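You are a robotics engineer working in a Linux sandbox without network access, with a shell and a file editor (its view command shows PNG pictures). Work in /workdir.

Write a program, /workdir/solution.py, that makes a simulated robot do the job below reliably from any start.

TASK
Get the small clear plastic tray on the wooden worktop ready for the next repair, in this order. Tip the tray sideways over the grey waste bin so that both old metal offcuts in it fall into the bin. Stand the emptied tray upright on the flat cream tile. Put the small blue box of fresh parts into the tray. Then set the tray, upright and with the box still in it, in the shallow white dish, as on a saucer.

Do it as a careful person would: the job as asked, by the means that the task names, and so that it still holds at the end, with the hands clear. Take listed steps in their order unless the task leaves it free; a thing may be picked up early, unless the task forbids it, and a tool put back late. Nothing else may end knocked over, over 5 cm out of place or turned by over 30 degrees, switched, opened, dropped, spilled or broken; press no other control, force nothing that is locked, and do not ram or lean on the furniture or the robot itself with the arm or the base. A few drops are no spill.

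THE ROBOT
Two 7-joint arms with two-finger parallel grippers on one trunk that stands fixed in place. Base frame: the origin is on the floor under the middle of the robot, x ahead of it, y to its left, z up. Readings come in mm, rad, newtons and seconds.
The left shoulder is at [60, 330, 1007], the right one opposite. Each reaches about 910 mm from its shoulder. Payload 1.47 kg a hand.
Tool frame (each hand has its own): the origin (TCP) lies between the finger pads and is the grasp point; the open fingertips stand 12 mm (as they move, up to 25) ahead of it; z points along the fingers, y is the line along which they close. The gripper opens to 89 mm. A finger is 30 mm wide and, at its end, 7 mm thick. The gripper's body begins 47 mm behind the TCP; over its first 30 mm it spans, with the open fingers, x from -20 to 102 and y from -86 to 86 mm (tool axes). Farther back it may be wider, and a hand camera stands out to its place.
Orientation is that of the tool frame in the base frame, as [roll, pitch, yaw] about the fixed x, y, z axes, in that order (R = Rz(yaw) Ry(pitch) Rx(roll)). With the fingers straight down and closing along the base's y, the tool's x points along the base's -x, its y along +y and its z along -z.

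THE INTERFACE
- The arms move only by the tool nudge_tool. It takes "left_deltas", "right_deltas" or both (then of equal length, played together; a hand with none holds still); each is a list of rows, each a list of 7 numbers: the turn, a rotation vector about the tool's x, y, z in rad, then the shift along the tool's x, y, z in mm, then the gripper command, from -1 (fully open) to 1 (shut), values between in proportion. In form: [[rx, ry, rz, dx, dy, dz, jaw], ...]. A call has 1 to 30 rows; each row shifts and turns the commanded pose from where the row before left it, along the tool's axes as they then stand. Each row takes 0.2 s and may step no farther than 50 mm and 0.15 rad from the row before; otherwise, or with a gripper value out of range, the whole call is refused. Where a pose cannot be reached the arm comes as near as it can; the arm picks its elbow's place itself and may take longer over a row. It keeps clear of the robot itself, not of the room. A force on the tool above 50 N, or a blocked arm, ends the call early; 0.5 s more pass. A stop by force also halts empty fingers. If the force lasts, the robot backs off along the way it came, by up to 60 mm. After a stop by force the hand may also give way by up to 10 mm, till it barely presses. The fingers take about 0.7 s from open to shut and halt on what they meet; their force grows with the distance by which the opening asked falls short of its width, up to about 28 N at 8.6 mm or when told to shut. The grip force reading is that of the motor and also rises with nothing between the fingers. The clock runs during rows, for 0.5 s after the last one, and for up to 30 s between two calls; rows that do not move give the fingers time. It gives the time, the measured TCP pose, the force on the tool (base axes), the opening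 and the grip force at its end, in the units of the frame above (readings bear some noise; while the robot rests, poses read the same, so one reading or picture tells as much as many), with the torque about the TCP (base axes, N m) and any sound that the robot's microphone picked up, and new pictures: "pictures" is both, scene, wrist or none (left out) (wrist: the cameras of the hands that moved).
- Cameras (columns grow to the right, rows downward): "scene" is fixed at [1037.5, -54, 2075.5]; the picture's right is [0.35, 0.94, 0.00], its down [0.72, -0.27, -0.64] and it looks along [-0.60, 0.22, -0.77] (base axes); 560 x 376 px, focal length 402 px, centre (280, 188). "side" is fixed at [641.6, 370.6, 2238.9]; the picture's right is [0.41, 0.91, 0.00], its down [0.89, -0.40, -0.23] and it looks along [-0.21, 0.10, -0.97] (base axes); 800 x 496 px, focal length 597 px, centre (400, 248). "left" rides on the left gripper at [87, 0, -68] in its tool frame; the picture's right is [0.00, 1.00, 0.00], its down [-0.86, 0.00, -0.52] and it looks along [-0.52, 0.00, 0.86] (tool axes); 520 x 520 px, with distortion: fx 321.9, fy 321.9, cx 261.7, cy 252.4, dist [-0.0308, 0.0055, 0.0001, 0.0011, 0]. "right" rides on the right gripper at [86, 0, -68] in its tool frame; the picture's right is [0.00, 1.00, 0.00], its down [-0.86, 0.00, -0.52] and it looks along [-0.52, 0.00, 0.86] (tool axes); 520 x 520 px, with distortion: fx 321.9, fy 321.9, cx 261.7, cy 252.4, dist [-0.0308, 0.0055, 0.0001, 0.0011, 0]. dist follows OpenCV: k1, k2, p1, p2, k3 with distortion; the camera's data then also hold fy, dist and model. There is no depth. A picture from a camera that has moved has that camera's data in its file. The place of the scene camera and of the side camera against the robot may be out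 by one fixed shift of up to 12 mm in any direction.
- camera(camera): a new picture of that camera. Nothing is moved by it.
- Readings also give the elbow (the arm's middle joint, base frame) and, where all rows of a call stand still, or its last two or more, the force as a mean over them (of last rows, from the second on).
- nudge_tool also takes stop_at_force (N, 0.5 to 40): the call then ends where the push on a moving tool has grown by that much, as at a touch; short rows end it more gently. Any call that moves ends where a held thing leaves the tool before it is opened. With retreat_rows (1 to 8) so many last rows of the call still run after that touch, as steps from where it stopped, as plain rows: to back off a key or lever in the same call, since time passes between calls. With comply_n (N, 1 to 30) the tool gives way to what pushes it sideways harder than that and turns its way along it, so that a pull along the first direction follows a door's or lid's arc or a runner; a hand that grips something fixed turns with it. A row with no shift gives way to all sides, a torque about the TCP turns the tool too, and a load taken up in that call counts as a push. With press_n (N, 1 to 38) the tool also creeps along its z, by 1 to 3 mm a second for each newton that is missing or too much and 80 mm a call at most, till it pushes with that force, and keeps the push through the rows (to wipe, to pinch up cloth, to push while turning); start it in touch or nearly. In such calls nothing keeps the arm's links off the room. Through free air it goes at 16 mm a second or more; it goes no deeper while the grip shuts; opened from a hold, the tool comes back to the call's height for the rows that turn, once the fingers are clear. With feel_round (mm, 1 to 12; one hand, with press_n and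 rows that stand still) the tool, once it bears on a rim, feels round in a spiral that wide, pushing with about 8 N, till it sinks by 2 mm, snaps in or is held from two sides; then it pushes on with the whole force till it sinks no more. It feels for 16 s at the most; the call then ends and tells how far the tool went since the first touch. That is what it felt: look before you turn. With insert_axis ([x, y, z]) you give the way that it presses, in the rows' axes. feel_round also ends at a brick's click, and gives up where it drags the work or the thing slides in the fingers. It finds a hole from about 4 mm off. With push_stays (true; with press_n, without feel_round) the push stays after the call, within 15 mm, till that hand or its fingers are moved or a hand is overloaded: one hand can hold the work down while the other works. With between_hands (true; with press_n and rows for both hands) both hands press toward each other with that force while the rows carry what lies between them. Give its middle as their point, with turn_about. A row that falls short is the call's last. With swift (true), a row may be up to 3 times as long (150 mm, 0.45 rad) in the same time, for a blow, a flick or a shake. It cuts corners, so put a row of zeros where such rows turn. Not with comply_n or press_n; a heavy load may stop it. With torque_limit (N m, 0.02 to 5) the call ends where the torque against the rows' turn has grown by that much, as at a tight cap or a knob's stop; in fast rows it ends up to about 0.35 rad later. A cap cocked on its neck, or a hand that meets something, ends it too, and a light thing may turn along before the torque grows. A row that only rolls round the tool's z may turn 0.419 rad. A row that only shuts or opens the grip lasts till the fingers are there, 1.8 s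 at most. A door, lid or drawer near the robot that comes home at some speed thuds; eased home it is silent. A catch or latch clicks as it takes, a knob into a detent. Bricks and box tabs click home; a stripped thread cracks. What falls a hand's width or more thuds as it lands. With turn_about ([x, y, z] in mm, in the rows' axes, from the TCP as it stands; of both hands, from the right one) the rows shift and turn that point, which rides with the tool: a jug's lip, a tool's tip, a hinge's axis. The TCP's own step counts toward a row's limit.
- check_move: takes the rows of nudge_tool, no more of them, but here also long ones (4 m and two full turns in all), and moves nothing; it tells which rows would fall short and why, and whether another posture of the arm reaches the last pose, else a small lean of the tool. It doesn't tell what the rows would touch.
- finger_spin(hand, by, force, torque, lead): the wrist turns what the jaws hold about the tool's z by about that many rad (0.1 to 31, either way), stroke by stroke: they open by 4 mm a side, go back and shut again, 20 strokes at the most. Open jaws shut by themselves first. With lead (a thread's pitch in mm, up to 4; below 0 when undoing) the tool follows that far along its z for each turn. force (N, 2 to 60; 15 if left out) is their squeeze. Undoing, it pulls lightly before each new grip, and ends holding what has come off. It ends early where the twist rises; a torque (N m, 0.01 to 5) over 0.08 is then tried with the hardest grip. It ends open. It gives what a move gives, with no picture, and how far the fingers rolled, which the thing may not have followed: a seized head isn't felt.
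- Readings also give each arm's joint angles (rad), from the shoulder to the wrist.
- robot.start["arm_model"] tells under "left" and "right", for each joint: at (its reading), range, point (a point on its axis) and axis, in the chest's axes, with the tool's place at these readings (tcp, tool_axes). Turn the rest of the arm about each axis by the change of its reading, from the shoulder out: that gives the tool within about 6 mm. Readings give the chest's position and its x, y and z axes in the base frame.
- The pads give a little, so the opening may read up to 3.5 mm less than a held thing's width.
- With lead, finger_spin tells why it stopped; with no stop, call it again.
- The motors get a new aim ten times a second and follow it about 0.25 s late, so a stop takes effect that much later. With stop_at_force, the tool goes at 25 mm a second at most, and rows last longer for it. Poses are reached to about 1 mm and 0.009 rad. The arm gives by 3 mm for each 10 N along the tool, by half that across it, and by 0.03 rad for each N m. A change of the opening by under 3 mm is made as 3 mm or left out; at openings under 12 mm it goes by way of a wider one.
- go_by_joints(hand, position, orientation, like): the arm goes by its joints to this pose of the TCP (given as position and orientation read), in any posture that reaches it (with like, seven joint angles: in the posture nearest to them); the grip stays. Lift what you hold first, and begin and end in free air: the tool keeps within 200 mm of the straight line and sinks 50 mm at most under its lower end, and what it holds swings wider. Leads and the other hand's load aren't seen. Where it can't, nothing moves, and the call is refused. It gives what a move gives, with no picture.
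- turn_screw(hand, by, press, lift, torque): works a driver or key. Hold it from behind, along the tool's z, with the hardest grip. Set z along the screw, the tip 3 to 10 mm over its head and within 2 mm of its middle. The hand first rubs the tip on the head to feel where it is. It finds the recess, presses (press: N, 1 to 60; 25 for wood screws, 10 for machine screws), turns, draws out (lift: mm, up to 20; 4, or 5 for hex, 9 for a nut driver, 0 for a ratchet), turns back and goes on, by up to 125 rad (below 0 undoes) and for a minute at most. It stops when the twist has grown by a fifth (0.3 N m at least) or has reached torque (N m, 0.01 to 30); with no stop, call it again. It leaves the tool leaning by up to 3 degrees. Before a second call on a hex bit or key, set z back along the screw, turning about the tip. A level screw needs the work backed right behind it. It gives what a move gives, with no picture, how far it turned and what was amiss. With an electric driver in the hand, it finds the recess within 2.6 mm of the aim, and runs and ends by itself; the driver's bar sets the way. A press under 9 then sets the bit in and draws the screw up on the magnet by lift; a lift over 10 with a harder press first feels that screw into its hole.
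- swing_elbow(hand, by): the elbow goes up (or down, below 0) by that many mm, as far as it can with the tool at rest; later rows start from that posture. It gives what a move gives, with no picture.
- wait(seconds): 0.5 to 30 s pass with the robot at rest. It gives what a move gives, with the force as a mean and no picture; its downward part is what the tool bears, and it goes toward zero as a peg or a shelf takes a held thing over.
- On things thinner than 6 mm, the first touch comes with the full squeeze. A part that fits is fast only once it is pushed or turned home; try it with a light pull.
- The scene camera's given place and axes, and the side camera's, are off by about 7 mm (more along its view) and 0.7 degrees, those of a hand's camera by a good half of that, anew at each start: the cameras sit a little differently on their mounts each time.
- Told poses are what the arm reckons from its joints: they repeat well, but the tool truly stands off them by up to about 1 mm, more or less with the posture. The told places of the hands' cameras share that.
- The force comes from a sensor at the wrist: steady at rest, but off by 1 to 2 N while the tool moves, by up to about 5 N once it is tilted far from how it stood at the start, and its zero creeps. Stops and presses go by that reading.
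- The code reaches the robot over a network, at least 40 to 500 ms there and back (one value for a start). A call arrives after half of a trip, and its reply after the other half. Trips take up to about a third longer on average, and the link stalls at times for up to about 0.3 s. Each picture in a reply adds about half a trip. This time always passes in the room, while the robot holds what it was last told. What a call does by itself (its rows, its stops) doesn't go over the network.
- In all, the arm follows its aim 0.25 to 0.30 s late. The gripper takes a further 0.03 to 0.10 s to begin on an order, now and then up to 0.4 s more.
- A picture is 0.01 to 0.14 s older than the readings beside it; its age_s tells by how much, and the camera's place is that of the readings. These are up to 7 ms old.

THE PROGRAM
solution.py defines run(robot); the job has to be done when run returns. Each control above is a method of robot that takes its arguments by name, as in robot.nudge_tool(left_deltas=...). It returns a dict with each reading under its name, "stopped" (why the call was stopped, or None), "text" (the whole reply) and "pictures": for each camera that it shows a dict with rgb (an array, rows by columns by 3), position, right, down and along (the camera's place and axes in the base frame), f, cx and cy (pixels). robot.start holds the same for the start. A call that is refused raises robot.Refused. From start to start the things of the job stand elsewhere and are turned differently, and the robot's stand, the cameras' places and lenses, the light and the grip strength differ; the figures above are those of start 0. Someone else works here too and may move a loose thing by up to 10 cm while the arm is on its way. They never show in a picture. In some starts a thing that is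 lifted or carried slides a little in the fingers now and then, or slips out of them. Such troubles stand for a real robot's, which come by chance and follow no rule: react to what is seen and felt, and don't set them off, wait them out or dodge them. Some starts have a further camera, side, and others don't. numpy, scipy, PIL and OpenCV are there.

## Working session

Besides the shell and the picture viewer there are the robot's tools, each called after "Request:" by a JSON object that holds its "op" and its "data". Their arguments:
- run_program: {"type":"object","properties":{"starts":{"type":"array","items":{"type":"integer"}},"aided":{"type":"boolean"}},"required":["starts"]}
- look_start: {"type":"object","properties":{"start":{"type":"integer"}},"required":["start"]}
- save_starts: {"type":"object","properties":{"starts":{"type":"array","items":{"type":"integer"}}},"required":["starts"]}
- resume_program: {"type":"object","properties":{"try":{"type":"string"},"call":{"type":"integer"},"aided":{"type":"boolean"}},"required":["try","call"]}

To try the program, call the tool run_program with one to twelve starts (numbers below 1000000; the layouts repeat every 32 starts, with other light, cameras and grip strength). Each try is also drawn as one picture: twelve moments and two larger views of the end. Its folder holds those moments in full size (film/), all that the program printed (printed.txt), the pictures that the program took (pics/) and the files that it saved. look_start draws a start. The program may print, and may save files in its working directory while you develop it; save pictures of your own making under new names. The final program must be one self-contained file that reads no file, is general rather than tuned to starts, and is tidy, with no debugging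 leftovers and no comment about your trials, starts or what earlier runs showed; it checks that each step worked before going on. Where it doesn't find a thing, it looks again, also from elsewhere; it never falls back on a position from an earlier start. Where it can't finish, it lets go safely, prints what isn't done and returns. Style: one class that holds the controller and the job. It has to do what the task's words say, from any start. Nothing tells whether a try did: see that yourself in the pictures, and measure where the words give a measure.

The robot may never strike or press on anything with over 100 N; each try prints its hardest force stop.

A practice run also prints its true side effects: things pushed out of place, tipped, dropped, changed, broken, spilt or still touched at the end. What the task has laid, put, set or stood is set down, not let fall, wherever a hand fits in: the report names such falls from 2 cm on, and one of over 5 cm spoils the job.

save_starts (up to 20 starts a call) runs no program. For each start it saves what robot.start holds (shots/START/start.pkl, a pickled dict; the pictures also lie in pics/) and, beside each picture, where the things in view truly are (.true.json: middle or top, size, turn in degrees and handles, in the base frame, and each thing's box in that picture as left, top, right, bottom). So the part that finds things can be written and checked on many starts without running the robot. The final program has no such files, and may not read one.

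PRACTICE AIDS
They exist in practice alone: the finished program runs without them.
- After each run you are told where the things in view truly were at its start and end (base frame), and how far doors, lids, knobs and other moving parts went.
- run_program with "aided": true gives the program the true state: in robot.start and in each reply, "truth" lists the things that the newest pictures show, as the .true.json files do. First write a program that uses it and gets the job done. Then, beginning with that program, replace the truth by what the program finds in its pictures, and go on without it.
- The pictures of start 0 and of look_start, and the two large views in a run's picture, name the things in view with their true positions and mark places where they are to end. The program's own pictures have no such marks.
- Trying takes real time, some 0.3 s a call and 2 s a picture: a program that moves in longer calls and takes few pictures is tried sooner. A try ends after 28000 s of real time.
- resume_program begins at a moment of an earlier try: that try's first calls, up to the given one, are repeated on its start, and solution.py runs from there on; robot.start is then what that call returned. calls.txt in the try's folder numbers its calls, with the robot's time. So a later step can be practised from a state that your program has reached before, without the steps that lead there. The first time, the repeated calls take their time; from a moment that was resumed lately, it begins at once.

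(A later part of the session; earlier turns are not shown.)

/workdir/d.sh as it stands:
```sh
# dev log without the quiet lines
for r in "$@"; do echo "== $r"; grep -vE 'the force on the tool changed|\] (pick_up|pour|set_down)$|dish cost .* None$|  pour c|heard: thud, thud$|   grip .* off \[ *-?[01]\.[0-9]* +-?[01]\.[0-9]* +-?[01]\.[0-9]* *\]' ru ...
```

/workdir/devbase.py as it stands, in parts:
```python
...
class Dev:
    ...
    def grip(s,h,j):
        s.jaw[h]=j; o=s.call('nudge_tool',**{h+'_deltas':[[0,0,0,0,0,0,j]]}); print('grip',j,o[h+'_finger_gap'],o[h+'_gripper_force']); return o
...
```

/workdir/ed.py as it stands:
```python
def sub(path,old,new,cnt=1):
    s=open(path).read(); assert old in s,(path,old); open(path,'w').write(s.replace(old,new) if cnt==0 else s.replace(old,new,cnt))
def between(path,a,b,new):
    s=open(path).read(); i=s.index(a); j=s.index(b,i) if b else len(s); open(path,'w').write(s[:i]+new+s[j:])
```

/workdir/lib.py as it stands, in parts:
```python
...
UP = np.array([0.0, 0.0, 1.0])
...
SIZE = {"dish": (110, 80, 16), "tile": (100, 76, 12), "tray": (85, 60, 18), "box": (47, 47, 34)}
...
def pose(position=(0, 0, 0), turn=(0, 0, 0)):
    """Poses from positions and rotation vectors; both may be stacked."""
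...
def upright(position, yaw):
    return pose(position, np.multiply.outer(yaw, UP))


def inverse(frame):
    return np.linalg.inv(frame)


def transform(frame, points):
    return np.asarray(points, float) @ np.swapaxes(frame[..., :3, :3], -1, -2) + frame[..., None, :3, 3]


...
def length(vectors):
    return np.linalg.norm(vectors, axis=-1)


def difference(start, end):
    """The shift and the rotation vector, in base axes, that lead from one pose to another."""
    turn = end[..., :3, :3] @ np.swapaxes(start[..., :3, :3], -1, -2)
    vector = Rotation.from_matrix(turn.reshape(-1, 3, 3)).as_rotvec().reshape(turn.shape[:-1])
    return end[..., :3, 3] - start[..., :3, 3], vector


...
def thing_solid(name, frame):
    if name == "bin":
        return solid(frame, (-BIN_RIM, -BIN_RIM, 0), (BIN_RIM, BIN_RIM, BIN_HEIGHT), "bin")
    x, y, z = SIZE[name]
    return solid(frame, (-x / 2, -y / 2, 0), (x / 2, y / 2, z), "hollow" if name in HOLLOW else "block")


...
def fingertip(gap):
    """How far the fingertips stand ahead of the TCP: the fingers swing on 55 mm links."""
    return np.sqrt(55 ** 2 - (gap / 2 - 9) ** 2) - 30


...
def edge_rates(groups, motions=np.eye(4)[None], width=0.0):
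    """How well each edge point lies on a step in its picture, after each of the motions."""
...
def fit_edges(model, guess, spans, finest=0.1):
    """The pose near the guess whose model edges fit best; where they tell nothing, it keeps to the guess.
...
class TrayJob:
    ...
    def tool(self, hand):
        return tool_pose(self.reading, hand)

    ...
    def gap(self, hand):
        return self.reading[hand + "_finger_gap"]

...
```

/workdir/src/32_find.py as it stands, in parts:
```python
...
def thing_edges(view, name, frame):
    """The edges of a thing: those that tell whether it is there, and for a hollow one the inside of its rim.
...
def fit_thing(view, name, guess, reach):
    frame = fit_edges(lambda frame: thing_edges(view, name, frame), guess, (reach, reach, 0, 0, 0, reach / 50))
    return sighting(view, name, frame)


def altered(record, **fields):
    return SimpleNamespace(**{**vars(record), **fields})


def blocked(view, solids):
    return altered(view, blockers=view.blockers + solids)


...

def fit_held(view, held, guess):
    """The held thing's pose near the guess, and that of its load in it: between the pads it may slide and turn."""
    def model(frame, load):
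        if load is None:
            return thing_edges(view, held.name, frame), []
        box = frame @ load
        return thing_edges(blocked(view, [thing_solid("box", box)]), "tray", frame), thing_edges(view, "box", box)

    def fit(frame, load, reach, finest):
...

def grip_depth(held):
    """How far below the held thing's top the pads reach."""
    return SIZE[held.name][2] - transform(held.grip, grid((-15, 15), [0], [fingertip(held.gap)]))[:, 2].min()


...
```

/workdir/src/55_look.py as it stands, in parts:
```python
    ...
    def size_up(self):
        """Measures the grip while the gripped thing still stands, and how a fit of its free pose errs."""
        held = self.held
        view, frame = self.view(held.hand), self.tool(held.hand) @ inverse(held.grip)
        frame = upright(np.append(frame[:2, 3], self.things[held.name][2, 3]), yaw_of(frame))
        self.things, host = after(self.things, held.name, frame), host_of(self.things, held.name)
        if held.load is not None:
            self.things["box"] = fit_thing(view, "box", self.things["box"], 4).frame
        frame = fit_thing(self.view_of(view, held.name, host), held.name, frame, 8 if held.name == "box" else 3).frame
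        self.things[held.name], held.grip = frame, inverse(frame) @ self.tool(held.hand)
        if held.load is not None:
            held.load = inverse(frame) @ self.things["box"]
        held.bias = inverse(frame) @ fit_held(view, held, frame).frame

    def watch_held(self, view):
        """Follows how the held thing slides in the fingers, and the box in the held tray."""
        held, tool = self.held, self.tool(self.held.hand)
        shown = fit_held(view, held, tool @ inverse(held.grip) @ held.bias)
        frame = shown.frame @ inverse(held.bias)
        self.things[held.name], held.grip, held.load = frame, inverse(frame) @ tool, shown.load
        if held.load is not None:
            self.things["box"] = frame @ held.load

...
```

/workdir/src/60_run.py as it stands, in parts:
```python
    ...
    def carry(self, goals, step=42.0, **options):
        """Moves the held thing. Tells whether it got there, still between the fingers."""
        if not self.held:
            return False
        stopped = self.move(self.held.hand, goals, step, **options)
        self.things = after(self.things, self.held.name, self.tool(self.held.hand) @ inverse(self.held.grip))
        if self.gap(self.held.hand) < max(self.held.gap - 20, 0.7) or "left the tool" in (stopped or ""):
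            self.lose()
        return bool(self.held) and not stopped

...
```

```bash
cd /workdir && export OMP_NUM_THREADS=1 OPENBLAS_NUM_THREADS=1 && python - <<'E'
from ed import *
p='src/32_find.py'
between(p,'def fit_held(','def grip_depth','''def fit_held(view, held, guess, margin):
    """The held thing's pose near the guess, and that of its load in it: between the pads it may slide and turn.

    A slide counts only where it suits the picture better than none, by this margin.
    """
    def model(frame):
        if held.load is None:
            return thing_edges(view, held.name, frame)
        box = frame @ held.load
        return thing_edges(blocked(view, [thing_solid("box", box)]), "tray", frame) + thing_edges(view, "box", box)

    def fit(pads, reach, finest):
        return fit_edges(lambda pads: model(pads @ inverse(pivot)), pads, (reach, 0, reach, 0, reach / 35, 0), finest)

    def merit(pads):
        rates = edge_rates(shown, (pads @ inverse(guess @ pivot))[None])
        return 100 * rates.sum() / max(rates.size, 1) - 0.7 * length(difference(guess @ pivot, pads)[0])

    shown = model(guess)
    pivot = upright(transform(held.grip, [(fingertip(held.gap) - 5) * UP])[0], np.arctan2(held.grip[0, 1], -held.grip[1, 1]))
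    slides = pose([(0, 0, 0), (0, 0, -5), (0, 0, -10), (-7, 0, -3), (7, 0, -3), (-7, 0, 4), (7, 0, 4)])
    slid = fit(max((fit(guess @ pivot @ slide, 3.5, 0.5) for slide in slides), key=merit), 1.5, 0.1)
    return slid @ inverse(pivot) if merit(slid) > merit(guess @ pivot) + margin else guess


''')
E
grep -n "def between" -A8 ed.py; sed -n '/^def fit_held/,/^def grip_depth/p' src/32_find.py | tail -8
```

```text
3:def between(path,a,b,new):
4-    s=open(path).read(); i=s.index(a); j=s.index(b,i) if b else len(s); open(path,'w').write(s[:i]+new+s[j:])
    shown = model(guess)
    pivot = upright(transform(held.grip, [(fingertip(held.gap) - 5) * UP])[0], np.arctan2(held.grip[0, 1], -held.grip[1, 1]))
    slides = pose([(0, 0, 0), (0, 0, -5), (0, 0, -10), (-7, 0, -3), (7, 0, -3), (-7, 0, 4), (7, 0, 4)])
    slid = fit(max((fit(guess @ pivot @ slide, 3.5, 0.5) for slide in slides), key=merit), 1.5, 0.1)
    return slid @ inverse(pivot) if merit(slid) > merit(guess @ pivot) + margin else guess


def grip_depth(held):
```

```bash
cd /workdir && export OMP_NUM_THREADS=1 OPENBLAS_NUM_THREADS=1 && python - <<'E'
from ed import *
p='src/32_find.py'
between(p,'def fit_held(','def grip_depth','''def fit_held(view, held, guess, margin=3.0):
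    """The held thing's pose near the guess, and that of its load in it: between the pads it may slide and turn.

    A slide counts only where it suits the picture better, by this margin, than a shift of the load alone.
    """
    def model(frame):
        if held.load is None:
            return thing_edges(view, held.name, frame), []
        box = frame @ held.load
        return thing_edges(blocked(view, [thing_solid("box", box)]), "tray", frame), thing_edges(view, "box", box)

    def fit(frame, reach, finest):
        spans = (reach, 0, reach, 0, reach / 35, 0)
        return fit_edges(lambda pads: sum(model(pads @ inverse(pivot)), []), frame @ pivot, spans, finest) @ inverse(pivot)

    def merit(frame, load=held.load):
        rates = [edge_rates(own, (frame @ inverse(guess))[None])]
        if load is not None:
            rates.append(edge_rates(borne, (frame @ load @ inverse(guess @ held.load))[None]))
        slide, rates = length(difference(guess @ pivot, frame @ pivot)[0]), np.hstack(rates)
        return 100 * rates.sum() / max(rates.size, 1) - 0.7 * slide

    view = altered(view, bench=None)
    own, borne = model(guess)
    pivot = upright(transform(held.grip, [(fingertip(held.gap) - 5) * UP])[0], np.arctan2(held.grip[0, 1], -held.grip[1, 1]))
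    slides = pose([(0, 0, 0), (0, 0, -5), (0, 0, -10), (-7, 0, -3), (7, 0, -3), (-7, 0, 4), (7, 0, 4)])
    slid = fit(max((fit(guess @ pivot @ slide @ inverse(pivot), 3.5, 0.5) for slide in slides), key=merit), 1.5, 0.1)
    load = None if held.load is None else inverse(guess) @ fit_thing(view, "box", guess @ held.load, 6).frame
    return (slid, held.load) if merit(slid) > merit(guess, load) + margin else (guess, load)


def fit_twisted(view, name, guess):
    """The pose of a thing that may have turned a good way about its upright axis."""
    tries = [fit_thing(view, name, guess @ upright((0, 0, 0), yaw), 8) for yaw in np.linspace(-0.6, 0.6, 7)]
    return max(tries, key=lambda seen: seen.mean + seen.inner).frame


''')
p='src/55_look.py'
sub(p,'held.bias = inverse(frame) @ fit_held(view, held, frame).frame','held.bias = inverse(frame) @ fit_held(view, held, frame, -np.inf)[0]')
between(p,'        held, tool = self.held, self.tool(self.held.hand)\n        shown','        if held.load is not None:\n            self.things["box"] = frame @ held.load','''        held, tool, gap = self.held, self.tool(self.held.hand), self.gap(self.held.hand)
        guess = tool @ inverse(held.grip) @ held.bias
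        if held.name == "box" and abs(gap - held.gap) > 1.5:
            guess, held.gap, held.width = fit_twisted(view, "box", guess), gap, max(gap, SIZE["box"][0])
        shown, held.load = fit_held(view, held, guess)
        frame = shown @ inverse(held.bias)
        self.things[held.name], held.grip = frame, inverse(frame) @ tool
''')
sub('src/60_run.py','< max(self.held.gap - 20, 0.7) or','< self.held.gap / 2 or')
E
sh build.sh real && python t_held2.py 2>/dev/null; grep -n "def skewed" -B2 -A22 src/20_arm.py
```

```text
b still 99 xy [0.6 1.6 2.5] z [-3.1 -1.9 -0.7  0.6  3.2] >3.5: 1 t0.12
b slid 23 xy [0.7 2.1 2.9] z [-2.2 -2.1 -1.5 -0.4 -0. ] >3.5: 0 t0.13
dp still 16 xy [0.4 0.8 1. ] z [-0.5 -0.4  0.2  1.5  1.7] >3.5: 0 t0.12
t still 82 xy [0.8 1.6 3.1] z [-3.6 -2.5 -0.6  0.3  0.5] >3.5: 1 t0.15
t slid 23 xy [0.8 1.3 1.6] z [-2.8 -2.1 -1.1 -0.1 -0. ] >3.5: 0 t0.16
t+ still 36 xy [0.7 1.6 2. ] z [-2.1 -1.4  0.   0.8  1.3] >3.5: 0 t0.25
t+p still 69 xy [1.  1.7 2.2] z [-3.8 -2.3 -0.3  1.2  1.4] >3.5: 1 t0.20
t+p slid 3 xy [1.8 1.8 1.8] z [-2.  -1.9 -1.6 -1.5 -1.5] >3.5: 0 t0.19
tp still 48 xy [0.7 1.5 3.7] z [-0.9 -0.8  0.1  1.4  1.9] >3.5: 1 t0.10
tp slid 24 xy [1.1 2.1 2.9] z [-1.3 -1.1 -0.4  1.6  1.8] >3.5: 0 t0.11
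15_29tp 16_21t+p 17_34t 17_7b
347-
348-
349:def skewed(grips, skews):
350-    """Each grip at each of these angles to the thing. Closing takes up most of a small angle."""
351-    grips = repeat(grips, len(skews))
352-    skews, pinched = np.resize(skews, count(grips)), grips["width"] == WALL
353-    small = np.abs(skews) < 0.5
354-    grips["open"] = twisted(grips["grip"], skews, grips["width"])
355-    grips["grip"] = twisted(grips["grip"], skews * np.where(small, 0.35, 1) * ~pinched, grips["width"])
356-    grips["gap"] = np.minimum(grips["gap"] + 30 * np.abs(skews), 86)
357-    grips["cost"], grips["kind"] = grips["cost"] + 8 * np.abs(skews), np.arange(len(skews))
358-    return choose(grips, small | ~pinched)
359-
360-
361-def room_to_open(world, tools, widths):
362-    return np.minimum(hand_room(world, tools, widths), hand_room(world, tools, widths + RELEASE))
363-
364-
365-def plan_ends(arm, world, plans, spots):
366-    """Each plan with each of the spots, (pose, cost), at which its hand could let the thing go."""
367-    plans = repeat(plans, len(spots) * len(DROPS))
368-    plans["spot"], drops = np.arange(count(plans)) // len(DROPS) % len(spots), np.resize(DROPS, count(plans))
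369-    frames, costs = (np.array(column)[plans["spot"]] for column in zip(*spots))
370-    plans["place"], plans["end"] = frames, shifted(frames @ plans["grip"], np.outer(drops, UP))
371-    fits = in_range(arm, plans["end"])
```

Request:
{"op": "run_program", "data": {"starts": [32,33,35,36,37,38,39,40,41,42,43,45], "aided": true}}

```text
start 32: the program ran to its end; ended at 384 s after 269 calls; force stops 0; side effects: screw tray tipped; boxed motors tipped; picture: runs/018_start32/film.png
truly, at the start (base frame, mm): screw tray middle [559.0, 433.0, 904.0], turned 21.0 degrees; waste bin middle [336.0, 547.0, 1030.0], turned 87.0 degrees; ceramic soldering tile middle [717.0, 443.0, 901.0], turned 22.0 degrees; motors box middle [515.0, 553.0, 912.0], turned 137.0 degrees; screw tray top [559.0, 433.0, 899.0], turned 21.0 degrees; parts dish middle [763.0, 570.0, 903.0], turned 90.0 degrees
truly, at the end (base frame, mm): screw tray middle [636.0, 507.0, 904.0], turned 1.0 degrees; waste bin middle [336.0, 547.0, 1030.0], turned 87.0 degrees; ceramic soldering tile middle [724.0, 435.0, 901.0], turned 18.0 degrees; motors box middle [710.0, 516.0, 921.0], turned -134.0 degrees; screw tray top [636.0, 507.0, 909.0], turned 1.0 degrees; parts dish middle [763.0, 583.0, 903.0], turned 76.0 degrees
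truly, parts that move: cameras drawer slides from 0 (shut) to 130 (open) mm: 0 at the start, 0 to 0 on the way, 0 at the end; motors drawer slides from 0 (shut) to 130 (open) mm: 0 at the start, 0 to 0 on the way, 0 at the end; kitchen scale tare button slides from 0 (shut) to 2 (open) mm: -0 at the start, -0 to -0 on the way, -0 at the end; shields drawer slides from 0 (shut) to 130 (open) mm: 0 at the start, 0 to 0 on the way, 0 at the end; grey cupboard drawer slides from 0 (shut) to 475 (open) mm: 0 at the start, 0 to 0 on the way, 0 at the end; boards drawer slides from 0 (shut) to 130 (open) mm: 0 at the start, 0 to 0 on the way, 0 at the end; picks drawer slides from 0 (shut) to 130 (open) mm: 0 at the start, 0 to 0 on the way, 0 at the end; tested drawer slides from 0 (shut) to 130 (open) mm: 0 at the start, 0 to 0 on the way, 0 at the end
Not done: put the box into the tray; set the tray in the dish

start 33: the program ran to its end; ended at 190 s after 122 calls; force stops 0; side effects: none; picture: runs/018_start33/film.png
truly, at the start (base frame, mm): screw tray middle [764.0, -35.0, 904.0], turned -85.0 degrees; waste bin middle [535.0, 11.0, 1030.0], turned -137.0 degrees; ceramic soldering tile middle [767.0, -269.0, 901.0], turned -106.0 degrees; motors box middle [666.0, -161.0, 912.0], turned 46.0 degrees; screw tray top [764.0, -35.0, 899.0], turned -85.0 degrees; parts dish middle [876.0, -141.0, 903.0], turned 45.0 degrees
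truly, at the end (base frame, mm): screw tray middle [861.0, -107.0, 908.0], turned 118.0 degrees; waste bin middle [535.0, 11.0, 1030.0], turned -137.0 degrees; ceramic soldering tile middle [766.0, -269.0, 901.0], turned -106.0 degrees; motors box middle [861.0, -106.0, 920.0], turned -60.0 degrees; screw tray top [861.0, -107.0, 903.0], turned 118.0 degrees; parts dish middle [861.0, -108.0, 903.0], turned 28.0 degrees
truly, parts that move: cameras drawer slides from 0 (shut) to 130 (open) mm: 0 at the start, 0 to 0 on the way, 0 at the end; motors drawer slides from 0 (shut) to 130 (open) mm: 0 at the start, 0 to 0 on the way, 0 at the end; boards drawer slides from 0 (shut) to 130 (open) mm: 0 at the start, 0 to 0 on the way, 0 at the end; shields drawer slides from 0 (shut) to 130 (open) mm: 0 at the start, 0 to 0 on the way, 0 at the end; kitchen scale tare button slides from 0 (shut) to 2 (open) mm: -0 at the start, -0 to -0 on the way, -0 at the end; picks drawer slides from 0 (shut) to 130 (open) mm: 0 at the start, 0 to 0 on the way, 0 at the end; tested drawer slides from 0 (shut) to 130 (open) mm: 0 at the start, 0 to 0 on the way, 0 at the end; grey cupboard drawer slides from 0 (shut) to 475 (open) mm: 0 at the start, 0 to 0 on the way, 0 at the end
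The job is done.

start 35: the program ran to its end; ended at 160 s after 100 calls; force stops 0; side effects: none; picture: runs/018_start35/film.png
truly, at the start (base frame, mm): screw tray middle [631.0, -161.0, 904.0], turned 176.0 degrees; waste bin middle [508.0, 85.0, 1030.0], turned -53.0 degrees; ceramic soldering tile middle [721.0, -248.0, 901.0], turned -123.0 degrees; motors box middle [735.0, -42.0, 912.0], turned 100.0 degrees; screw tray top [631.0, -161.0, 899.0], turned 176.0 degrees; parts dish middle [818.0, -134.0, 903.0], turned 68.0 degrees; cable box middle [831.0, 244.0, 1337.0], turned -42.0 degrees
truly, at the end (base frame, mm): screw tray middle [814.0, -137.0, 908.0], turned 157.0 degrees; waste bin middle [508.0, 85.0, 1030.0], turned -53.0 degrees; ceramic soldering tile middle [721.0, -248.0, 901.0], turned -123.0 degrees; motors box middle [810.0, -146.0, 920.0], turned 67.0 degrees; screw tray top [814.0, -137.0, 903.0], turned 157.0 degrees; parts dish middle [818.0, -134.0, 903.0], turned 67.0 degrees; cable box middle [831.0, 244.0, 1337.0], turned -42.0 degrees
truly, parts that move: cameras drawer slides from 0 (shut) to 130 (open) mm: 0 at the start, 0 to 0 on the way, 0 at the end; motors drawer slides from 0 (shut) to 130 (open) mm: 0 at the start, 0 to 0 on the way, 0 at the end; shields drawer slides from 0 (shut) to 130 (open) mm: 0 at the start, 0 to 0 on the way, 0 at the end; kitchen scale tare button slides from 0 (shut) to 2 (open) mm: -0 at the start, -0 to -0 on the way, -0 at the end; boards drawer slides from 0 (shut) to 130 (open) mm: 0 at the start, 0 to 0 on the way, 0 at the end; grey cupboard drawer slides from 0 (shut) to 475 (open) mm: 0 at the start, 0 to 0 on the way, 0 at the end; picks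 drawer slides from 0 (shut) to 130 (open) mm: 0 at the start, 0 to 0 on the way, 0 at the end; tested drawer slides from 0 (shut) to 130 (open) mm: 0 at the start, 0 to 0 on the way, 0 at the end
The job is done.

start 36: the program ran to its end; ended at 223 s after 125 calls; force stops 0; side effects: none; picture: runs/018_start36/film.png
truly, at the start (base frame, mm): screw tray middle [610.0, 439.0, 904.0], turned -92.0 degrees; waste bin middle [385.0, 457.0, 1030.0], turned -174.0 degrees; ceramic soldering tile middle [692.0, 282.0, 901.0], turned 40.0 degrees; motors box middle [565.0, 516.0, 912.0], turned -119.0 degrees; screw tray top [610.0, 439.0, 899.0], turned -92.0 degrees; parts dish middle [739.0, 431.0, 903.0], turned -138.0 degrees; cable box middle [465.0, 710.0, 1337.0], turned 3.0 degrees
truly, at the end (base frame, mm): screw tray middle [739.0, 429.0, 908.0], turned -48.0 degrees; waste bin middle [385.0, 457.0, 1030.0], turned -174.0 degrees; ceramic soldering tile middle [692.0, 282.0, 901.0], turned 40.0 degrees; motors box middle [731.0, 421.0, 920.0], turned 132.0 degrees; screw tray top [739.0, 429.0, 903.0], turned -48.0 degrees; parts dish middle [739.0, 431.0, 903.0], turned -138.0 degrees; cable box middle [465.0, 710.0, 1337.0], turned 3.0 degrees
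truly, parts that move: kitchen scale tare button slides from 0 (shut) to 2 (open) mm: -0 at the start, -0 to -0 on the way, -0 at the end; cameras drawer slides from 0 (shut) to 130 (open) mm: 0 at the start, 0 to 0 on the way, 0 at the end; motors drawer slides from 0 (shut) to 130 (open) mm: 0 at the start, 0 to 0 on the way, 0 at the end; shields drawer slides from 0 (shut) to 130 (open) mm: 0 at the start, 0 to 0 on the way, 0 at the end; boards drawer slides from 0 (shut) to 130 (open) mm: 0 at the start, 0 to 0 on the way, 0 at the end; grey cupboard drawer slides from 0 (shut) to 475 (open) mm: 0 at the start, 0 to 0 on the way, 0 at the end; picks drawer slides from 0 (shut) to 130 (open) mm: 0 at the start, 0 to 0 on the way, 0 at the end; tested drawer slides from 0 (shut) to 130 (open) mm: 0 at the start, 0 to 0 on the way, 0 at the end
The job is done.

start 37: the program ran to its end; ended at 153 s after 97 calls; force stops 0; side effects: none; picture: runs/018_start37/film.png
truly, at the start (base frame, mm): screw tray middle [751.0, -249.0, 904.0], turned -31.0 degrees; waste bin middle [540.0, 96.0, 1030.0], turned 45.0 degrees; ceramic soldering tile middle [642.0, -184.0, 901.0], turned 178.0 degrees; motors box middle [664.0, -47.0, 912.0], turned -83.0 degrees; screw tray top [751.0, -249.0, 899.0], turned -31.0 degrees; parts dish middle [863.0, -193.0, 903.0], turned -25.0 degrees
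truly, at the end (base frame, mm): screw tray middle [858.0, -193.0, 908.0], turned -115.0 degrees; waste bin middle [540.0, 96.0, 1030.0], turned 45.0 degrees; ceramic soldering tile middle [642.0, -184.0, 901.0], turned 178.0 degrees; motors box middle [870.0, -197.0, 920.0], turned -114.0 degrees; screw tray top [858.0, -193.0, 903.0], turned -115.0 degrees; parts dish middle [863.0, -193.0, 903.0], turned -25.0 degrees
truly, parts that move: cameras drawer slides from 0 (shut) to 130 (open) mm: 0 at the start, 0 to 0 on the way, 0 at the end; motors drawer slides from 0 (shut) to 130 (open) mm: 0 at the start, 0 to 0 on the way, 0 at the end; kitchen scale tare button slides from 0 (shut) to 2 (open) mm: -0 at the start, -0 to -0 on the way, -0 at the end; shields drawer slides from 0 (shut) to 130 (open) mm: 0 at the start, 0 to 0 on the way, 0 at the end; boards drawer slides from 0 (shut) to 130 (open) mm: 0 at the start, 0 to 0 on the way, 0 at the end; picks drawer slides from 0 (shut) to 130 (open) mm: 0 at the start, 0 to 0 on the way, 0 at the end; tested drawer slides from 0 (shut) to 130 (open) mm: 0 at the start, 0 to 0 on the way, 0 at the end; grey cupboard drawer slides from 0 (shut) to 475 (open) mm: 0 at the start, 0 to 0 on the way, 0 at the end
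The job is done.

start 38: the program ran to its end; ended at 187 s after 125 calls; force stops 0; side effects: none; picture: runs/018_start38/film.png
truly, at the start (base frame, mm): screw tray middle [670.0, -146.0, 904.0], turned -32.0 degrees; waste bin middle [538.0, 108.0, 1030.0], turned -155.0 degrees; metal offcut middle [678.0, -134.0, 900.0], turned -32.0 degrees; ceramic soldering tile middle [726.0, -245.0, 901.0], turned -155.0 degrees; motors box middle [798.0, -35.0, 912.0], turned -29.0 degrees; screw tray top [670.0, -146.0, 899.0], turned -32.0 degrees; parts dish middle [867.0, -132.0, 903.0], turned 45.0 degrees
truly, at the end (base frame, mm): screw tray middle [842.0, -119.0, 908.0], turned -59.0 degrees; waste bin middle [538.0, 108.0, 1030.0], turned -155.0 degrees; ceramic soldering tile middle [726.0, -245.0, 901.0], turned -155.0 degrees; motors box middle [852.0, -115.0, 920.0], turned -59.0 degrees; screw tray top [842.0, -119.0, 903.0], turned -59.0 degrees; parts dish middle [843.0, -118.0, 903.0], turned 31.0 degrees
truly, parts that move: cameras drawer slides from 0 (shut) to 130 (open) mm: 0 at the start, 0 to 0 on the way, 0 at the end; motors drawer slides from 0 (shut) to 130 (open) mm: 0 at the start, 0 to 0 on the way, 0 at the end; shields drawer slides from 0 (shut) to 130 (open) mm: 0 at the start, 0 to 0 on the way, 0 at the end; kitchen scale tare button slides from 0 (shut) to 2 (open) mm: -0 at the start, -0 to -0 on the way, -0 at the end; boards drawer slides from 0 (shut) to 130 (open) mm: 0 at the start, 0 to 0 on the way, 0 at the end; grey cupboard drawer slides from 0 (shut) to 475 (open) mm: 0 at the start, 0 to 0 on the way, 0 at the end; picks drawer slides from 0 (shut) to 130 (open) mm: 0 at the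 start, 0 to 0 on the way, 0 at the end; tested drawer slides from 0 (shut) to 130 (open) mm: 0 at the start, 0 to 0 on the way, 0 at the end
The job is done.

start 39: the program ran to its end; ended at 236 s after 122 calls; force stops 0; side effects: none; picture: runs/018_start39/film.png
truly, at the start (base frame, mm): screw tray middle [622.0, -170.0, 904.0], turned 99.0 degrees; waste bin middle [515.0, 12.0, 1030.0], turned 130.0 degrees; metal offcut middle [607.0, -173.0, 900.0], turned 99.0 degrees; metal offcut middle [636.0, -168.0, 900.0], turned 99.0 degrees; ceramic soldering tile middle [794.0, -308.0, 901.0], turned -73.0 degrees; motors box middle [775.0, -57.0, 912.0], turned 136.0 degrees; screw tray top [622.0, -170.0, 899.0], turned 99.0 degrees; parts dish middle [907.0, -172.0, 903.0], turned 45.0 degrees
truly, at the end (base frame, mm): screw tray middle [882.0, -157.0, 908.0], turned 116.0 degrees; waste bin middle [514.0, 15.0, 1032.0], turned 130.0 degrees; ceramic soldering tile middle [794.0, -308.0, 901.0], turned -73.0 degrees; motors box middle [891.0, -152.0, 920.0], turned -156.0 degrees; screw tray top [882.0, -157.0, 903.0], turned 116.0 degrees; parts dish middle [884.0, -156.0, 903.0], turned 27.0 degrees
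truly, parts that move: kitchen scale tare button slides from 0 (shut) to 2 (open) mm: -0 at the start, -0 to -0 on the way, -0 at the end; cameras drawer slides from 0 (shut) to 130 (open) mm: 0 at the start, 0 to 0 on the way, 0 at the end; motors drawer slides from 0 (shut) to 130 (open) mm: 0 at the start, 0 to 0 on the way, 0 at the end; shields drawer slides from 0 (shut) to 130 (open) mm: 0 at the start, 0 to 0 on the way, 0 at the end; boards drawer slides from 0 (shut) to 130 (open) mm: 0 at the start, 0 to 0 on the way, 0 at the end; picks drawer slides from 0 (shut) to 130 (open) mm: 0 at the start, 0 to 0 on the way, 0 at the end; tested drawer slides from 0 (shut) to 130 (open) mm: 0 at the start, 0 to 0 on the way, 0 at the end; grey cupboard drawer slides from 0 (shut) to 475 (open) mm: 0 at the start, 0 to 0 on the way, 0 at the end
The job is done.

start 40: the program ran to its end; ended at 322 s after 189 calls; force stops 0; side effects: none; picture: runs/018_start40/film.png
truly, at the start (base frame, mm): screw tray middle [645.0, -139.0, 904.0], turned 31.0 degrees; waste bin middle [523.0, 25.0, 1030.0], turned 34.0 degrees; ceramic soldering tile middle [698.0, -320.0, 901.0], turned 45.0 degrees; motors box middle [904.0, -167.0, 912.0], turned 30.0 degrees; screw tray top [645.0, -139.0, 899.0], turned 31.0 degrees; parts dish middle [786.0, -201.0, 903.0], turned -138.0 degrees; cable box middle [831.0, 173.0, 1337.0], turned -42.0 degrees; masking tape middle [684.0, 161.0, 907.0], turned 45.0 degrees
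truly, at the end (base frame, mm): screw tray middle [782.0, -204.0, 908.0], turned -49.0 degrees; waste bin middle [526.0, 25.0, 1032.0], turned 34.0 degrees; ceramic soldering tile middle [698.0, -320.0, 901.0], turned 45.0 degrees; motors box middle [791.0, -196.0, 920.0], turned 41.0 degrees; screw tray top [782.0, -204.0, 903.0], turned -49.0 degrees; parts dish middle [786.0, -201.0, 903.0], turned -138.0 degrees; cable box middle [831.0, 173.0, 1337.0], turned -42.0 degrees; masking tape middle [684.0, 161.0, 907.0], turned 45.0 degrees
truly, parts that move: cameras drawer slides from 0 (shut) to 130 (open) mm: 0 at the start, 0 to 0 on the way, 0 at the end; kitchen scale tare button slides from 0 (shut) to 2 (open) mm: -0 at the start, -0 to -0 on the way, -0 at the end; motors drawer slides from 0 (shut) to 130 (open) mm: 0 at the start, 0 to 0 on the way, 0 at the end; shields drawer slides from 0 (shut) to 130 (open) mm: 0 at the start, 0 to 0 on the way, 0 at the end; grey cupboard drawer slides from 0 (shut) to 475 (open) mm: 0 at the start, 0 to 0 on the way, 0 at the end; picks drawer slides from 0 (shut) to 130 (open) mm: 0 at the start, 0 to 0 on the way, 0 at the end; boards drawer slides from 0 (shut) to 130 (open) mm: 0 at the start, 0 to 0 on the way, 0 at the end; tested drawer slides from 0 (shut) to 130 (open) mm: 0 at the start, 0 to 0 on the way, 0 at the end
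The job is done.

start 41: the program ran to its end; ended at 173 s after 93 calls; force stops 0; side effects: none; picture: runs/018_start41/film.png
truly, at the start (base frame, mm): screw tray middle [630.0, -156.0, 904.0], turned -33.0 degrees; waste bin middle [602.0, 95.0, 1030.0], turned -48.0 degrees; metal offcut middle [638.0, -144.0, 900.0], turned -33.0 degrees; ceramic soldering tile middle [774.0, -218.0, 901.0], turned -86.0 degrees; motors box middle [735.0, -61.0, 912.0], turned 68.0 degrees; screw tray top [630.0, -156.0, 899.0], turned -33.0 degrees; parts dish middle [886.0, -95.0, 903.0], turned -178.0 degrees
truly, at the end (base frame, mm): screw tray middle [883.0, -96.0, 908.0], turned -89.0 degrees; waste bin middle [602.0, 95.0, 1030.0], turned -48.0 degrees; ceramic soldering tile middle [774.0, -218.0, 901.0], turned -86.0 degrees; motors box middle [892.0, -96.0, 920.0], turned 1.0 degrees; screw tray top [883.0, -96.0, 903.0], turned -89.0 degrees; parts dish middle [886.0, -95.0, 903.0], turned -179.0 degrees
truly, parts that move: cameras drawer slides from 0 (shut) to 130 (open) mm: 0 at the start, 0 to 0 on the way, 0 at the end; motors drawer slides from 0 (shut) to 130 (open) mm: 0 at the start, 0 to 0 on the way, 0 at the end; shields drawer slides from 0 (shut) to 130 (open) mm: 0 at the start, 0 to 0 on the way, 0 at the end; boards drawer slides from 0 (shut) to 130 (open) mm: 0 at the start, 0 to 0 on the way, 0 at the end; picks drawer slides from 0 (shut) to 130 (open) mm: 0 at the start, 0 to 0 on the way, 0 at the end; kitchen scale tare button slides from 0 (shut) to 2 (open) mm: -0 at the start, -0 to -0 on the way, -0 at the end; grey cupboard drawer slides from 0 (shut) to 475 (open) mm: 0 at the start, 0 to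 0 on the way, 0 at the end; tested drawer slides from 0 (shut) to 130 (open) mm: 0 at the start, 0 to 0 on the way, 0 at the end
The job is done.

start 42: the program ran to its end; ended at 184 s after 104 calls; force stops 0; side effects: none; picture: runs/018_start42/film.png
truly, at the start (base frame, mm): screw tray middle [629.0, -72.0, 904.0], turned 87.0 degrees; waste bin middle [540.0, 152.0, 1030.0], turned -47.0 degrees; ceramic soldering tile middle [718.0, -207.0, 901.0], turned -40.0 degrees; motors box middle [690.0, 40.0, 912.0], turned 51.0 degrees; screw tray top [629.0, -72.0, 899.0], turned 87.0 degrees; parts dish middle [842.0, -91.0, 903.0], turned -60.0 degrees
truly, at the end (base frame, mm): screw tray middle [844.0, -96.0, 908.0], turned 30.0 degrees; waste bin middle [540.0, 152.0, 1030.0], turned -47.0 degrees; ceramic soldering tile middle [718.0, -207.0, 901.0], turned -40.0 degrees; motors box middle [848.0, -103.0, 920.0], turned 29.0 degrees; screw tray top [844.0, -96.0, 903.0], turned 30.0 degrees; parts dish middle [842.0, -91.0, 903.0], turned -60.0 degrees
truly, parts that move: grey cupboard drawer slides from 0 (shut) to 475 (open) mm: 0 at the start, 0 to 0 on the way, 0 at the end; cameras drawer slides from 0 (shut) to 130 (open) mm: 0 at the start, 0 to 0 on the way, 0 at the end; motors drawer slides from 0 (shut) to 130 (open) mm: 0 at the start, 0 to 0 on the way, 0 at the end; kitchen scale tare button slides from 0 (shut) to 2 (open) mm: -0 at the start, -0 to -0 on the way, -0 at the end; shields drawer slides from 0 (shut) to 130 (open) mm: 0 at the start, 0 to 0 on the way, 0 at the end; boards drawer slides from 0 (shut) to 130 (open) mm: 0 at the start, 0 to 0 on the way, 0 at the end; picks drawer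 slides from 0 (shut) to 130 (open) mm: 0 at the start, 0 to 0 on the way, 0 at the end; tested drawer slides from 0 (shut) to 130 (open) mm: 0 at the start, 0 to 0 on the way, 0 at the end
The job is done.

start 43: the program ran to its end; ended at 211 s after 113 calls; force stops 0; side effects: none; picture: runs/018_start43/film.png
truly, at the start (base frame, mm): screw tray middle [684.0, -125.0, 904.0], turned -124.0 degrees; waste bin middle [580.0, 119.0, 1030.0], turned 143.0 degrees; ceramic soldering tile middle [722.0, -251.0, 901.0], turned 142.0 degrees; motors box middle [718.0, 1.0, 912.0], turned 57.0 degrees; screw tray top [684.0, -125.0, 899.0], turned -124.0 degrees; parts dish middle [872.0, -84.0, 903.0], turned 28.0 degrees
truly, at the end (base frame, mm): screw tray middle [871.0, -84.0, 908.0], turned -62.0 degrees; waste bin middle [580.0, 119.0, 1030.0], turned 143.0 degrees; ceramic soldering tile middle [722.0, -251.0, 901.0], turned 142.0 degrees; motors box middle [870.0, -87.0, 920.0], turned 117.0 degrees; screw tray top [871.0, -84.0, 903.0], turned -62.0 degrees; parts dish middle [872.0, -84.0, 903.0], turned 28.0 degrees
truly, parts that move: cameras drawer slides from 0 (shut) to 130 (open) mm: 0 at the start, 0 to 0 on the way, 0 at the end; motors drawer slides from 0 (shut) to 130 (open) mm: 0 at the start, 0 to 0 on the way, 0 at the end; kitchen scale tare button slides from 0 (shut) to 2 (open) mm: -0 at the start, -0 to -0 on the way, -0 at the end; shields drawer slides from 0 (shut) to 130 (open) mm: 0 at the start, 0 to 0 on the way, 0 at the end; grey cupboard drawer slides from 0 (shut) to 475 (open) mm: 0 at the start, 0 to 0 on the way, 0 at the end; boards drawer slides from 0 (shut) to 130 (open)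 mm: 0 at the start, 0 to 0 on the way, 0 at the end; picks drawer slides from 0 (shut) to 130 (open) mm: 0 at the start, 0 to 0 on the way, 0 at the end; tested drawer slides from 0 (shut) to 130 (open) mm: 0 at the start, 0 to 0 on the way, 0 at the end
The job is done.

start 45: the program ran to its end; ended at 182 s after 97 calls; force stops 0; side effects: none; picture: runs/018_start45/film.png
truly, at the start (base frame, mm): screw tray middle [741.0, -66.0, 904.0], turned -39.0 degrees; waste bin middle [498.0, 88.0, 1030.0], turned -55.0 degrees; ceramic soldering tile middle [646.0, -167.0, 901.0], turned 4.0 degrees; motors box middle [731.0, 58.0, 912.0], turned -144.0 degrees; screw tray top [741.0, -66.0, 899.0], turned -39.0 degrees; parts dish middle [847.0, -132.0, 903.0], turned -173.0 degrees
truly, at the end (base frame, mm): screw tray middle [845.0, -132.0, 908.0], turned -83.0 degrees; waste bin middle [498.0, 88.0, 1030.0], turned -55.0 degrees; ceramic soldering tile middle [646.0, -167.0, 901.0], turned 4.0 degrees; motors box middle [857.0, -130.0, 920.0], turned -84.0 degrees; screw tray top [845.0, -132.0, 903.0], turned -83.0 degrees; parts dish middle [847.0, -132.0, 903.0], turned -173.0 degrees
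truly, parts that move: cameras drawer slides from 0 (shut) to 130 (open) mm: 0 at the start, 0 to 0 on the way, 0 at the end; motors drawer slides from 0 (shut) to 130 (open) mm: 0 at the start, 0 to 0 on the way, 0 at the end; boards drawer slides from 0 (shut) to 130 (open) mm: 0 at the start, 0 to 0 on the way, 0 at the end; shields drawer slides from 0 (shut) to 130 (open) mm: 0 at the start, 0 to 0 on the way, 0 at the end; picks drawer slides from 0 (shut) to 130 (open) mm: 0 at the start, 0 to 0 on the way, 0 at the end; tested drawer slides from 0 (shut) to 130 (open) mm: 0 at the start, 0 to 0 on the way, 0 at the end; kitchen scale tare button slides from 0 (shut) to 2 (open) mm: -0 at the start, -0 to -0 on the way, -0 at the end; grey cupboard drawer slides from 0 (shut) to 475 (open) mm: 0 at the start, 0 to 0 on the way, 0 at the end
The job is done.
```

```bash
cd /workdir; sh d.sh 018_32 018_39 018_40 | cut -c1-220
```

```text
== 018_32
[5] look +dish; +tile; ERR tile [-6. 3. 0.] 0; +tray; +box
[5] dish cost 30.0 dish->None l w 3 l 40 s 0 c 6.2
[5] dish->Nonelw3l40 | [10] look ERR tile [-6. 3. 0.] 0
[12] look ERR tile [-6. 3. 0.] 0
[16] grip dish gap 3.0 off [ 0. -3.6 0.6] -1 bias [ 0.1 -0. -0.1] 0 depth 9.9
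[18] look ERR tile [-6. 3. 0.] 0
[20] look ERR tile [-6. 3. 0.] 0
[22] look ERR tile [-6. 3. 0.] 0
[24] look ERR tile [-6. 3. 0.] 0
[29] look ERR tile [-6. 3. 0.] 0
[29] tray->tilelw60l50s | [47] SLID tray [-2.1 2. 9.1] in thing [ 5.6 -2.1 -7.5] t86.8 since grip 15.1 z1268 n19
[48] look slid tray [-6.7 0.1 3.7] 5deg depth 11.6
[54] look slid tray [-0.7 0. 1.3] 3deg depth 8.8
[63] box->traylw47l40s | [89] tray->dishlw60l50s | [102] look ERR tray [ 7.6 15.3 28.7] 4; ERR box [ 1.7 6.6 49.9] 4; slid tray [-0.7 -0. 4.8] 8deg depth 12.1
[104] look ERR tray [ 5.2 16.5 28.7] 4; ERR box [ 4.1 0.2 49.5] 2
[105] SLID tray [-4. 1.6 -5.2] in thing [-6.4 -1.7 1.2] t162.5 since grip 3.3 z996 n3
[106] look ERR tray [ 3.2 23.8 28.3] 4; ERR box [ 4.8 5.8 51.6] 12
[106] MOVED tile [717.0, 443.0, 895.0] y22 -> [724.0, 435.0, 895.0] y18 set_down
[106] MOVED dish [741.0, 572.0, 895.0] y70 -> [751.0, 578.0, 895.0] y72 set_down
[107] SLID tray [ -7. -2.6 -36.7] in thing [-29.7 2.3 22.7] t164.6 since grip 5.4 z963 n4
[108] look JUMP dish [736.7, 572.2, 895.0] y71 -> [746.3, 578.9, 895.0] y71; ERR tile [-8.1 11.2 0. ] 5; ERR tray [16.8 54.4 1.9] -0; ERR box [23.8 50
[108] MOVED dish [751.0, 578.0, 895.0] y71 -> [760.0, 582.0, 895.0] y71 set_down
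[115] look JUMP dish [746.3, 578.9, 895.0] y71 -> [755.6, 583.0, 895.0] y72; ERR tile [-8.1 11.2 0. ] 5; ERR tray [17.1 56.7 0.9] 0; ERR box [16.5 47.
[117] look ERR tile [-8.1 11.2 0. ] 5; ERR tray [16. 51. -3.4] -1; ERR box [ 1. 29.6 39.1] 16; slid tray [1. 0. 1.6] 10deg depth 9.7
[117] NO CARRY
[119] look ERR tile [-8.1 11.2 0. ] 5; ERR tray [ 7.3 52.8 1.5] -0; ERR box [-29.4 35.2 40.5] 23
[121] look ERR tile [-8.1 11.2 0. ] 5; ERR tray [-2.1 56.3 9.6] -0; ERR box [-59.9 45. 37.5] -43; slid tray [ 1. 0. -2.4] 4deg depth 12.5
[123] look ERR tile [-8.1 11.2 0. ] 5; ERR tray [-2.4 56.9 4.7] -0; ERR box [-63.7 38.7 34.8] -45
[127] look ERR tile [-8.1 11.2 0. ] 5; ERR tray [-2.7 56.5 5. ] -1; ERR box [-62.1 20.9 43. ] -40
[129] look ERR tile [-8.1 11.2 0. ] 5; ERR tray [-2.3 56.9 5.7] -0; ERR box [-64.5 38.3 34.7] -40
[131] look ERR tile [-8.1 11.2 0. ] 5; ERR tray [-2.5 56.9 4.9] -0; ERR box [-65.6 38.2 34.9] -42
[135] look ERR tile [-8.1 11.2 0. ] 5; ERR tray [-3.2 58.2 3.9] -0; ERR box [-52. 36.2 37.9] -40
[137] look ERR tile [-8.1 11.2 0. ] 5; ERR tray [-3.3 57. 3.3] -0; ERR box [-71.1 43.2 34.3] -40
[139] look ERR tile [-8.1 11.2 0. ] 5; ERR tray [-2.1 60. 11.1] -0; ERR box [-69.9 48. 42.1] -40; slid tray [-4.3 -0. -8.4] 5deg depth 19.6
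[143] SLID tray [ 2.9 0.8 -9.3] in thing [-5.6 -0.9 8. ] t200.0 since grip 40.8 z958 n6
[146] look ERR tile [-8.1 11.2 0. ] 5; ERR tray [-3.3 65.6 5.8] -0; ERR box [-76.4 33.4 36.8] -37
[148] look ERR tile [-8.1 11.2 0. ] 5; ERR tray [-2.3 65.7 6.5] -0; ERR box [-78.2 54.4 36.4] -35
[150] look ERR tile [-8.1 11.2 0. ] 5; ERR tray [-3. 65.9 6.2] -0; ERR box [-78.9 55.5 35.3] -35
[155] look ERR tile [-8.1 11.2 0. ] 5; ERR tray [-3.1 68.4 4.7] -0; ERR box [-77.1 36.3 41.5] -36; slid tray [-0.9 -0. 1.3] 3deg depth 18.7
[156] SLID tray [-1.5 0.3 3.3] in thing [ 1.5 -0.3 -3.3] t213.1 since grip 53.9 z960 n2
[157] look ERR tile [-8.1 11.2 0. ] 5; ERR tray [-3.1 66.7 7.5] -0; ERR box [-78.5 55.6 35.2] -35
[159] look ERR tile [-8.1 11.2 0. ] 5; ERR tray [-2.4 68. 6.4] -0; ERR box [-77.8 54.9 37.2] -35; slid tray [-0.4 -0. -0.8] 3deg depth 19.8
[164] look ERR tile [-8.1 11.2 0. ] 5; ERR tray [-2.7 68.8 1.9] -0; ERR box [-62.4 45.6 26.9] -37
[166] look ERR tile [-8.1 11.2 0. ] 5; ERR tray [-2.7 69.5 6.4] -0; ERR box [-79.4 57. 40.3] -37; slid tray [-0.9 -0. -3.5] 2deg depth 23.4
[168] look ERR tile [-8.1 11.2 0. ] 5; ERR tray [-3.4 70.6 7.5] -0; ERR box [-78.2 57.3 40.4] -37; slid tray [-0.8 -0. -3.6] 1deg depth 27.0
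[171] SLID tray [ 2.9 0.3 -5.1] in thing [-1.4 -0.3 5.7] t229.5 since grip 70.3 z924 n8
[176] look ERR tile [-4.1 5.1 0. ] 3; JUMP tray [633.1, 581.4, 895.0] y91 -> [633.2, 507.9, 895.0] y91; JUMP box [625.3, 577.3, 899.0] y4 -> [707.3, 5
[176] tray->tilelw60l60s | [179] look ERR dish [-6.3 -0.9 0. ] -1; FORGOT tray; ERR box [-2.7 0.7 -9. ] 1
[181] look ERR dish [-6.7 -1.5 0. ] -1; +tray; ERR box [-2.7 0.7 -9. ] 1
[181] tray->tilelw60l60s | [185] look ERR dish [-7.2 -1.4 0. ] -0; FORGOT tray; ERR box [-2.7 0.7 -9. ] 1
[187] look ERR dish [-7.5 -1.9 0. ] -0; +tray; ERR tray [-5.5 -3.8 0. ] 1; ERR box [-2.8 2.9 -9. ] 2
[187] tray->tilelw60l20s | [191] look ERR dish [-6.7 -1.2 0. ] 0; ERR box [-3.1 0.2 -9. ] -0
[193] look ERR dish [-7. -1.3 0. ] 0; ERR box [-3.4 -0.3 -9. ] -1
[193] tray->tilelw60l60s | [196] look ERR dish [-7.4 -1.3 0. ] 0; ERR box [-3.4 -0.3 -9. ] -1
[198] look ERR dish [-6. -0.3 0. ] 1; FORGOT tray; ERR box [-3.4 -0.3 -9. ] -1
[201] look ERR dish [-6.4 -0.4 0. ] 1; +tray; ERR box [-3.4 -0.3 -9. ] -1
[201] tray->tilelw60l60s | [205] look ERR dish [-6.8 -0.9 0. ] 1; FORGOT tray; ERR box [-3.4 -0.3 -9. ] -1
[207] look ERR dish [-7. -1.4 0. ] 1; +tray; ERR box [-3.4 -0.3 -9. ] -1
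[207] tray->tilelw60l60s | [210] look ERR dish [-7.3 -1.6 0. ] 0; FORGOT tray; ERR box [-3.4 -0.3 -9. ] -1
[212] look ERR dish [-7.7 -1.9 0. ] 0; +tray; ERR box [-3.3 2.3 -9. ] -0
[212] tray->tilelw60l50s | [216] look ERR dish [-7.7 -1.6 0. ] 0; ERR box [-3.3 2.3 -9. ] -0
[218] look FORGOT tray; ERR box [-0.6 0.8 -9. ] -1
[221] look ERR dish [-6.6 -0.3 0. ] 1; +tray; ERR box [-0.6 0.8 -9. ] -1
[221] tray->tilelw60l50s | [226] look ERR dish [-6.7 -1.3 0. ] 1; ERR box [-0.6 0.8 -9. ] -1
[228] look FORGOT tray; ERR box [ 0.3 -0.4 -9. ] -4
[231] look ERR dish [-5.9 -1.3 0. ] 1; ERR box [ 0.3 -0.4 -9. ] -4
[236] look ERR dish [-5.9 -1.3 0. ] 1; +tray; ERR box [ 0.3 -0.4 -9. ] -4
[236] tray->tilelw3l20 | [240] look ERR dish [-6.3 -0.6 0. ] 0; FORGOT tray; ERR box [-1.5 -0.9 -9. ] -3
[242] look ERR dish [-6.8 -0.9 0. ] 1; +tray; ERR box [-2.1 -1.4 -9. ] -4
[242] tray->tilelw60l60s | [245] look ERR dish [-7. -1.5 0. ] 1; FORGOT tray; ERR box [-2.1 -1.4 -9. ] -4
[247] look ERR dish [-7.3 -1.9 0. ] 1; +tray; ERR box [-2.1 -1.4 -9. ] -4
[247] tray->tilelw60l50s | [251] look ERR dish [-7.8 -1.6 0. ] 0; ERR box [-2.1 -1.4 -9. ] -4
[253] look FORGOT tray; ERR box [ 0.2 0.5 -9. ] -4
[256] look ERR dish [-6.7 0. 0. ] 1; +tray; ERR box [ 0.2 0.5 -9. ] -4
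[256] tray->tilelw60l40s | [260] look ERR dish [-7. -0.4 0. ] 1; ERR box [ 0.2 0.5 -9. ] -4
[262] look FORGOT tray; ERR box [ 0.2 0.5 -9. ] -4
[265] look +tray; ERR box [-1.7 1. -9. ] -2
[269] END ['put the box into the tray', 'set the tray in the dish'] 384.1
== 018_39
[6] look +box
[11] look +dish; +tile; +tray
[11] dish cost 30.0 dish->None r w 3 l 50 s 0 c 4.9
[11] dish->Nonerw3l50 | [35] tray->tilerw60l30s | [66] box->trayrw47l40s | [91] tray->dishrw60l40s | [111] look slid tray [ 0.5 -0. -1.2] 3deg depth 17.5
[122] END [] 235.4
== 018_40
[4] tray->tilerw60l50s | [38] box->trayrw47l60s | [50] MOVED box [904.0, -167.0, 895.0] y120 -> [914.0, -177.0, 895.0] y143 pick_up
[52] grip box gap 48.6 off [ 1.2 16.2 1.3] -15 bias [ 0.6 -1.7 -0.3] 3 depth 15.5
[54] look ERR box [1.2 1.5 0.3] -8
[56] look ERR box [1.2 1.5 0.4] -7
[58] look ERR box [ 1.1 1.9 -0.2] -8
[60] look ERR box [ 0.6 1.4 -0.3] -8
[68] look ERR box [0.7 2.1 0.4] -8
[70] look ERR box [ 0.7 2. -0.1] -8
[72] look ERR box [ 0.5 1.8 -0.3] -8
[78] look ERR box [0.7 1.7 0.4] -8
[80] look ERR box [0.6 2.6 0.3] -8
[82] look ERR box [ 1.1 2.1 -0.3] -8
[90] look ERR box [ 0.6 2.1 -0.1] -9
[92] look ERR box [0.9 2.3 0.3] -9
[94] look ERR box [1. 2.4 0.8] -9
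[102] look ERR box [-0. 1.6 0.3] -9
[104] look ERR box [-0.1 1.5 -0.3] -9
[106] look ERR box [ 0.3 2.4 -0.4] -10
[111] look ERR box [ 0.2 1.9 -1.2] -10
[113] look ERR box [-0.2 1.7 -0.5] -10
[115] look ERR box [-0.7 2. -1.4] -10
[122] look ERR box [-0.2 1.1 2. ] -11; slid box [-0.1 0.4 -1.5] 3deg depth 17.7
[124] look ERR box [-0.8 1. 2.5] -10
[126] look ERR box [-0.3 2. 2. ] -11
[132] look ERR box [-0.9 1.5 0. ] -5
[132] box->trayrw47l20s | [159] tray->dishrw60l30s | [189] END [] 322.1
```

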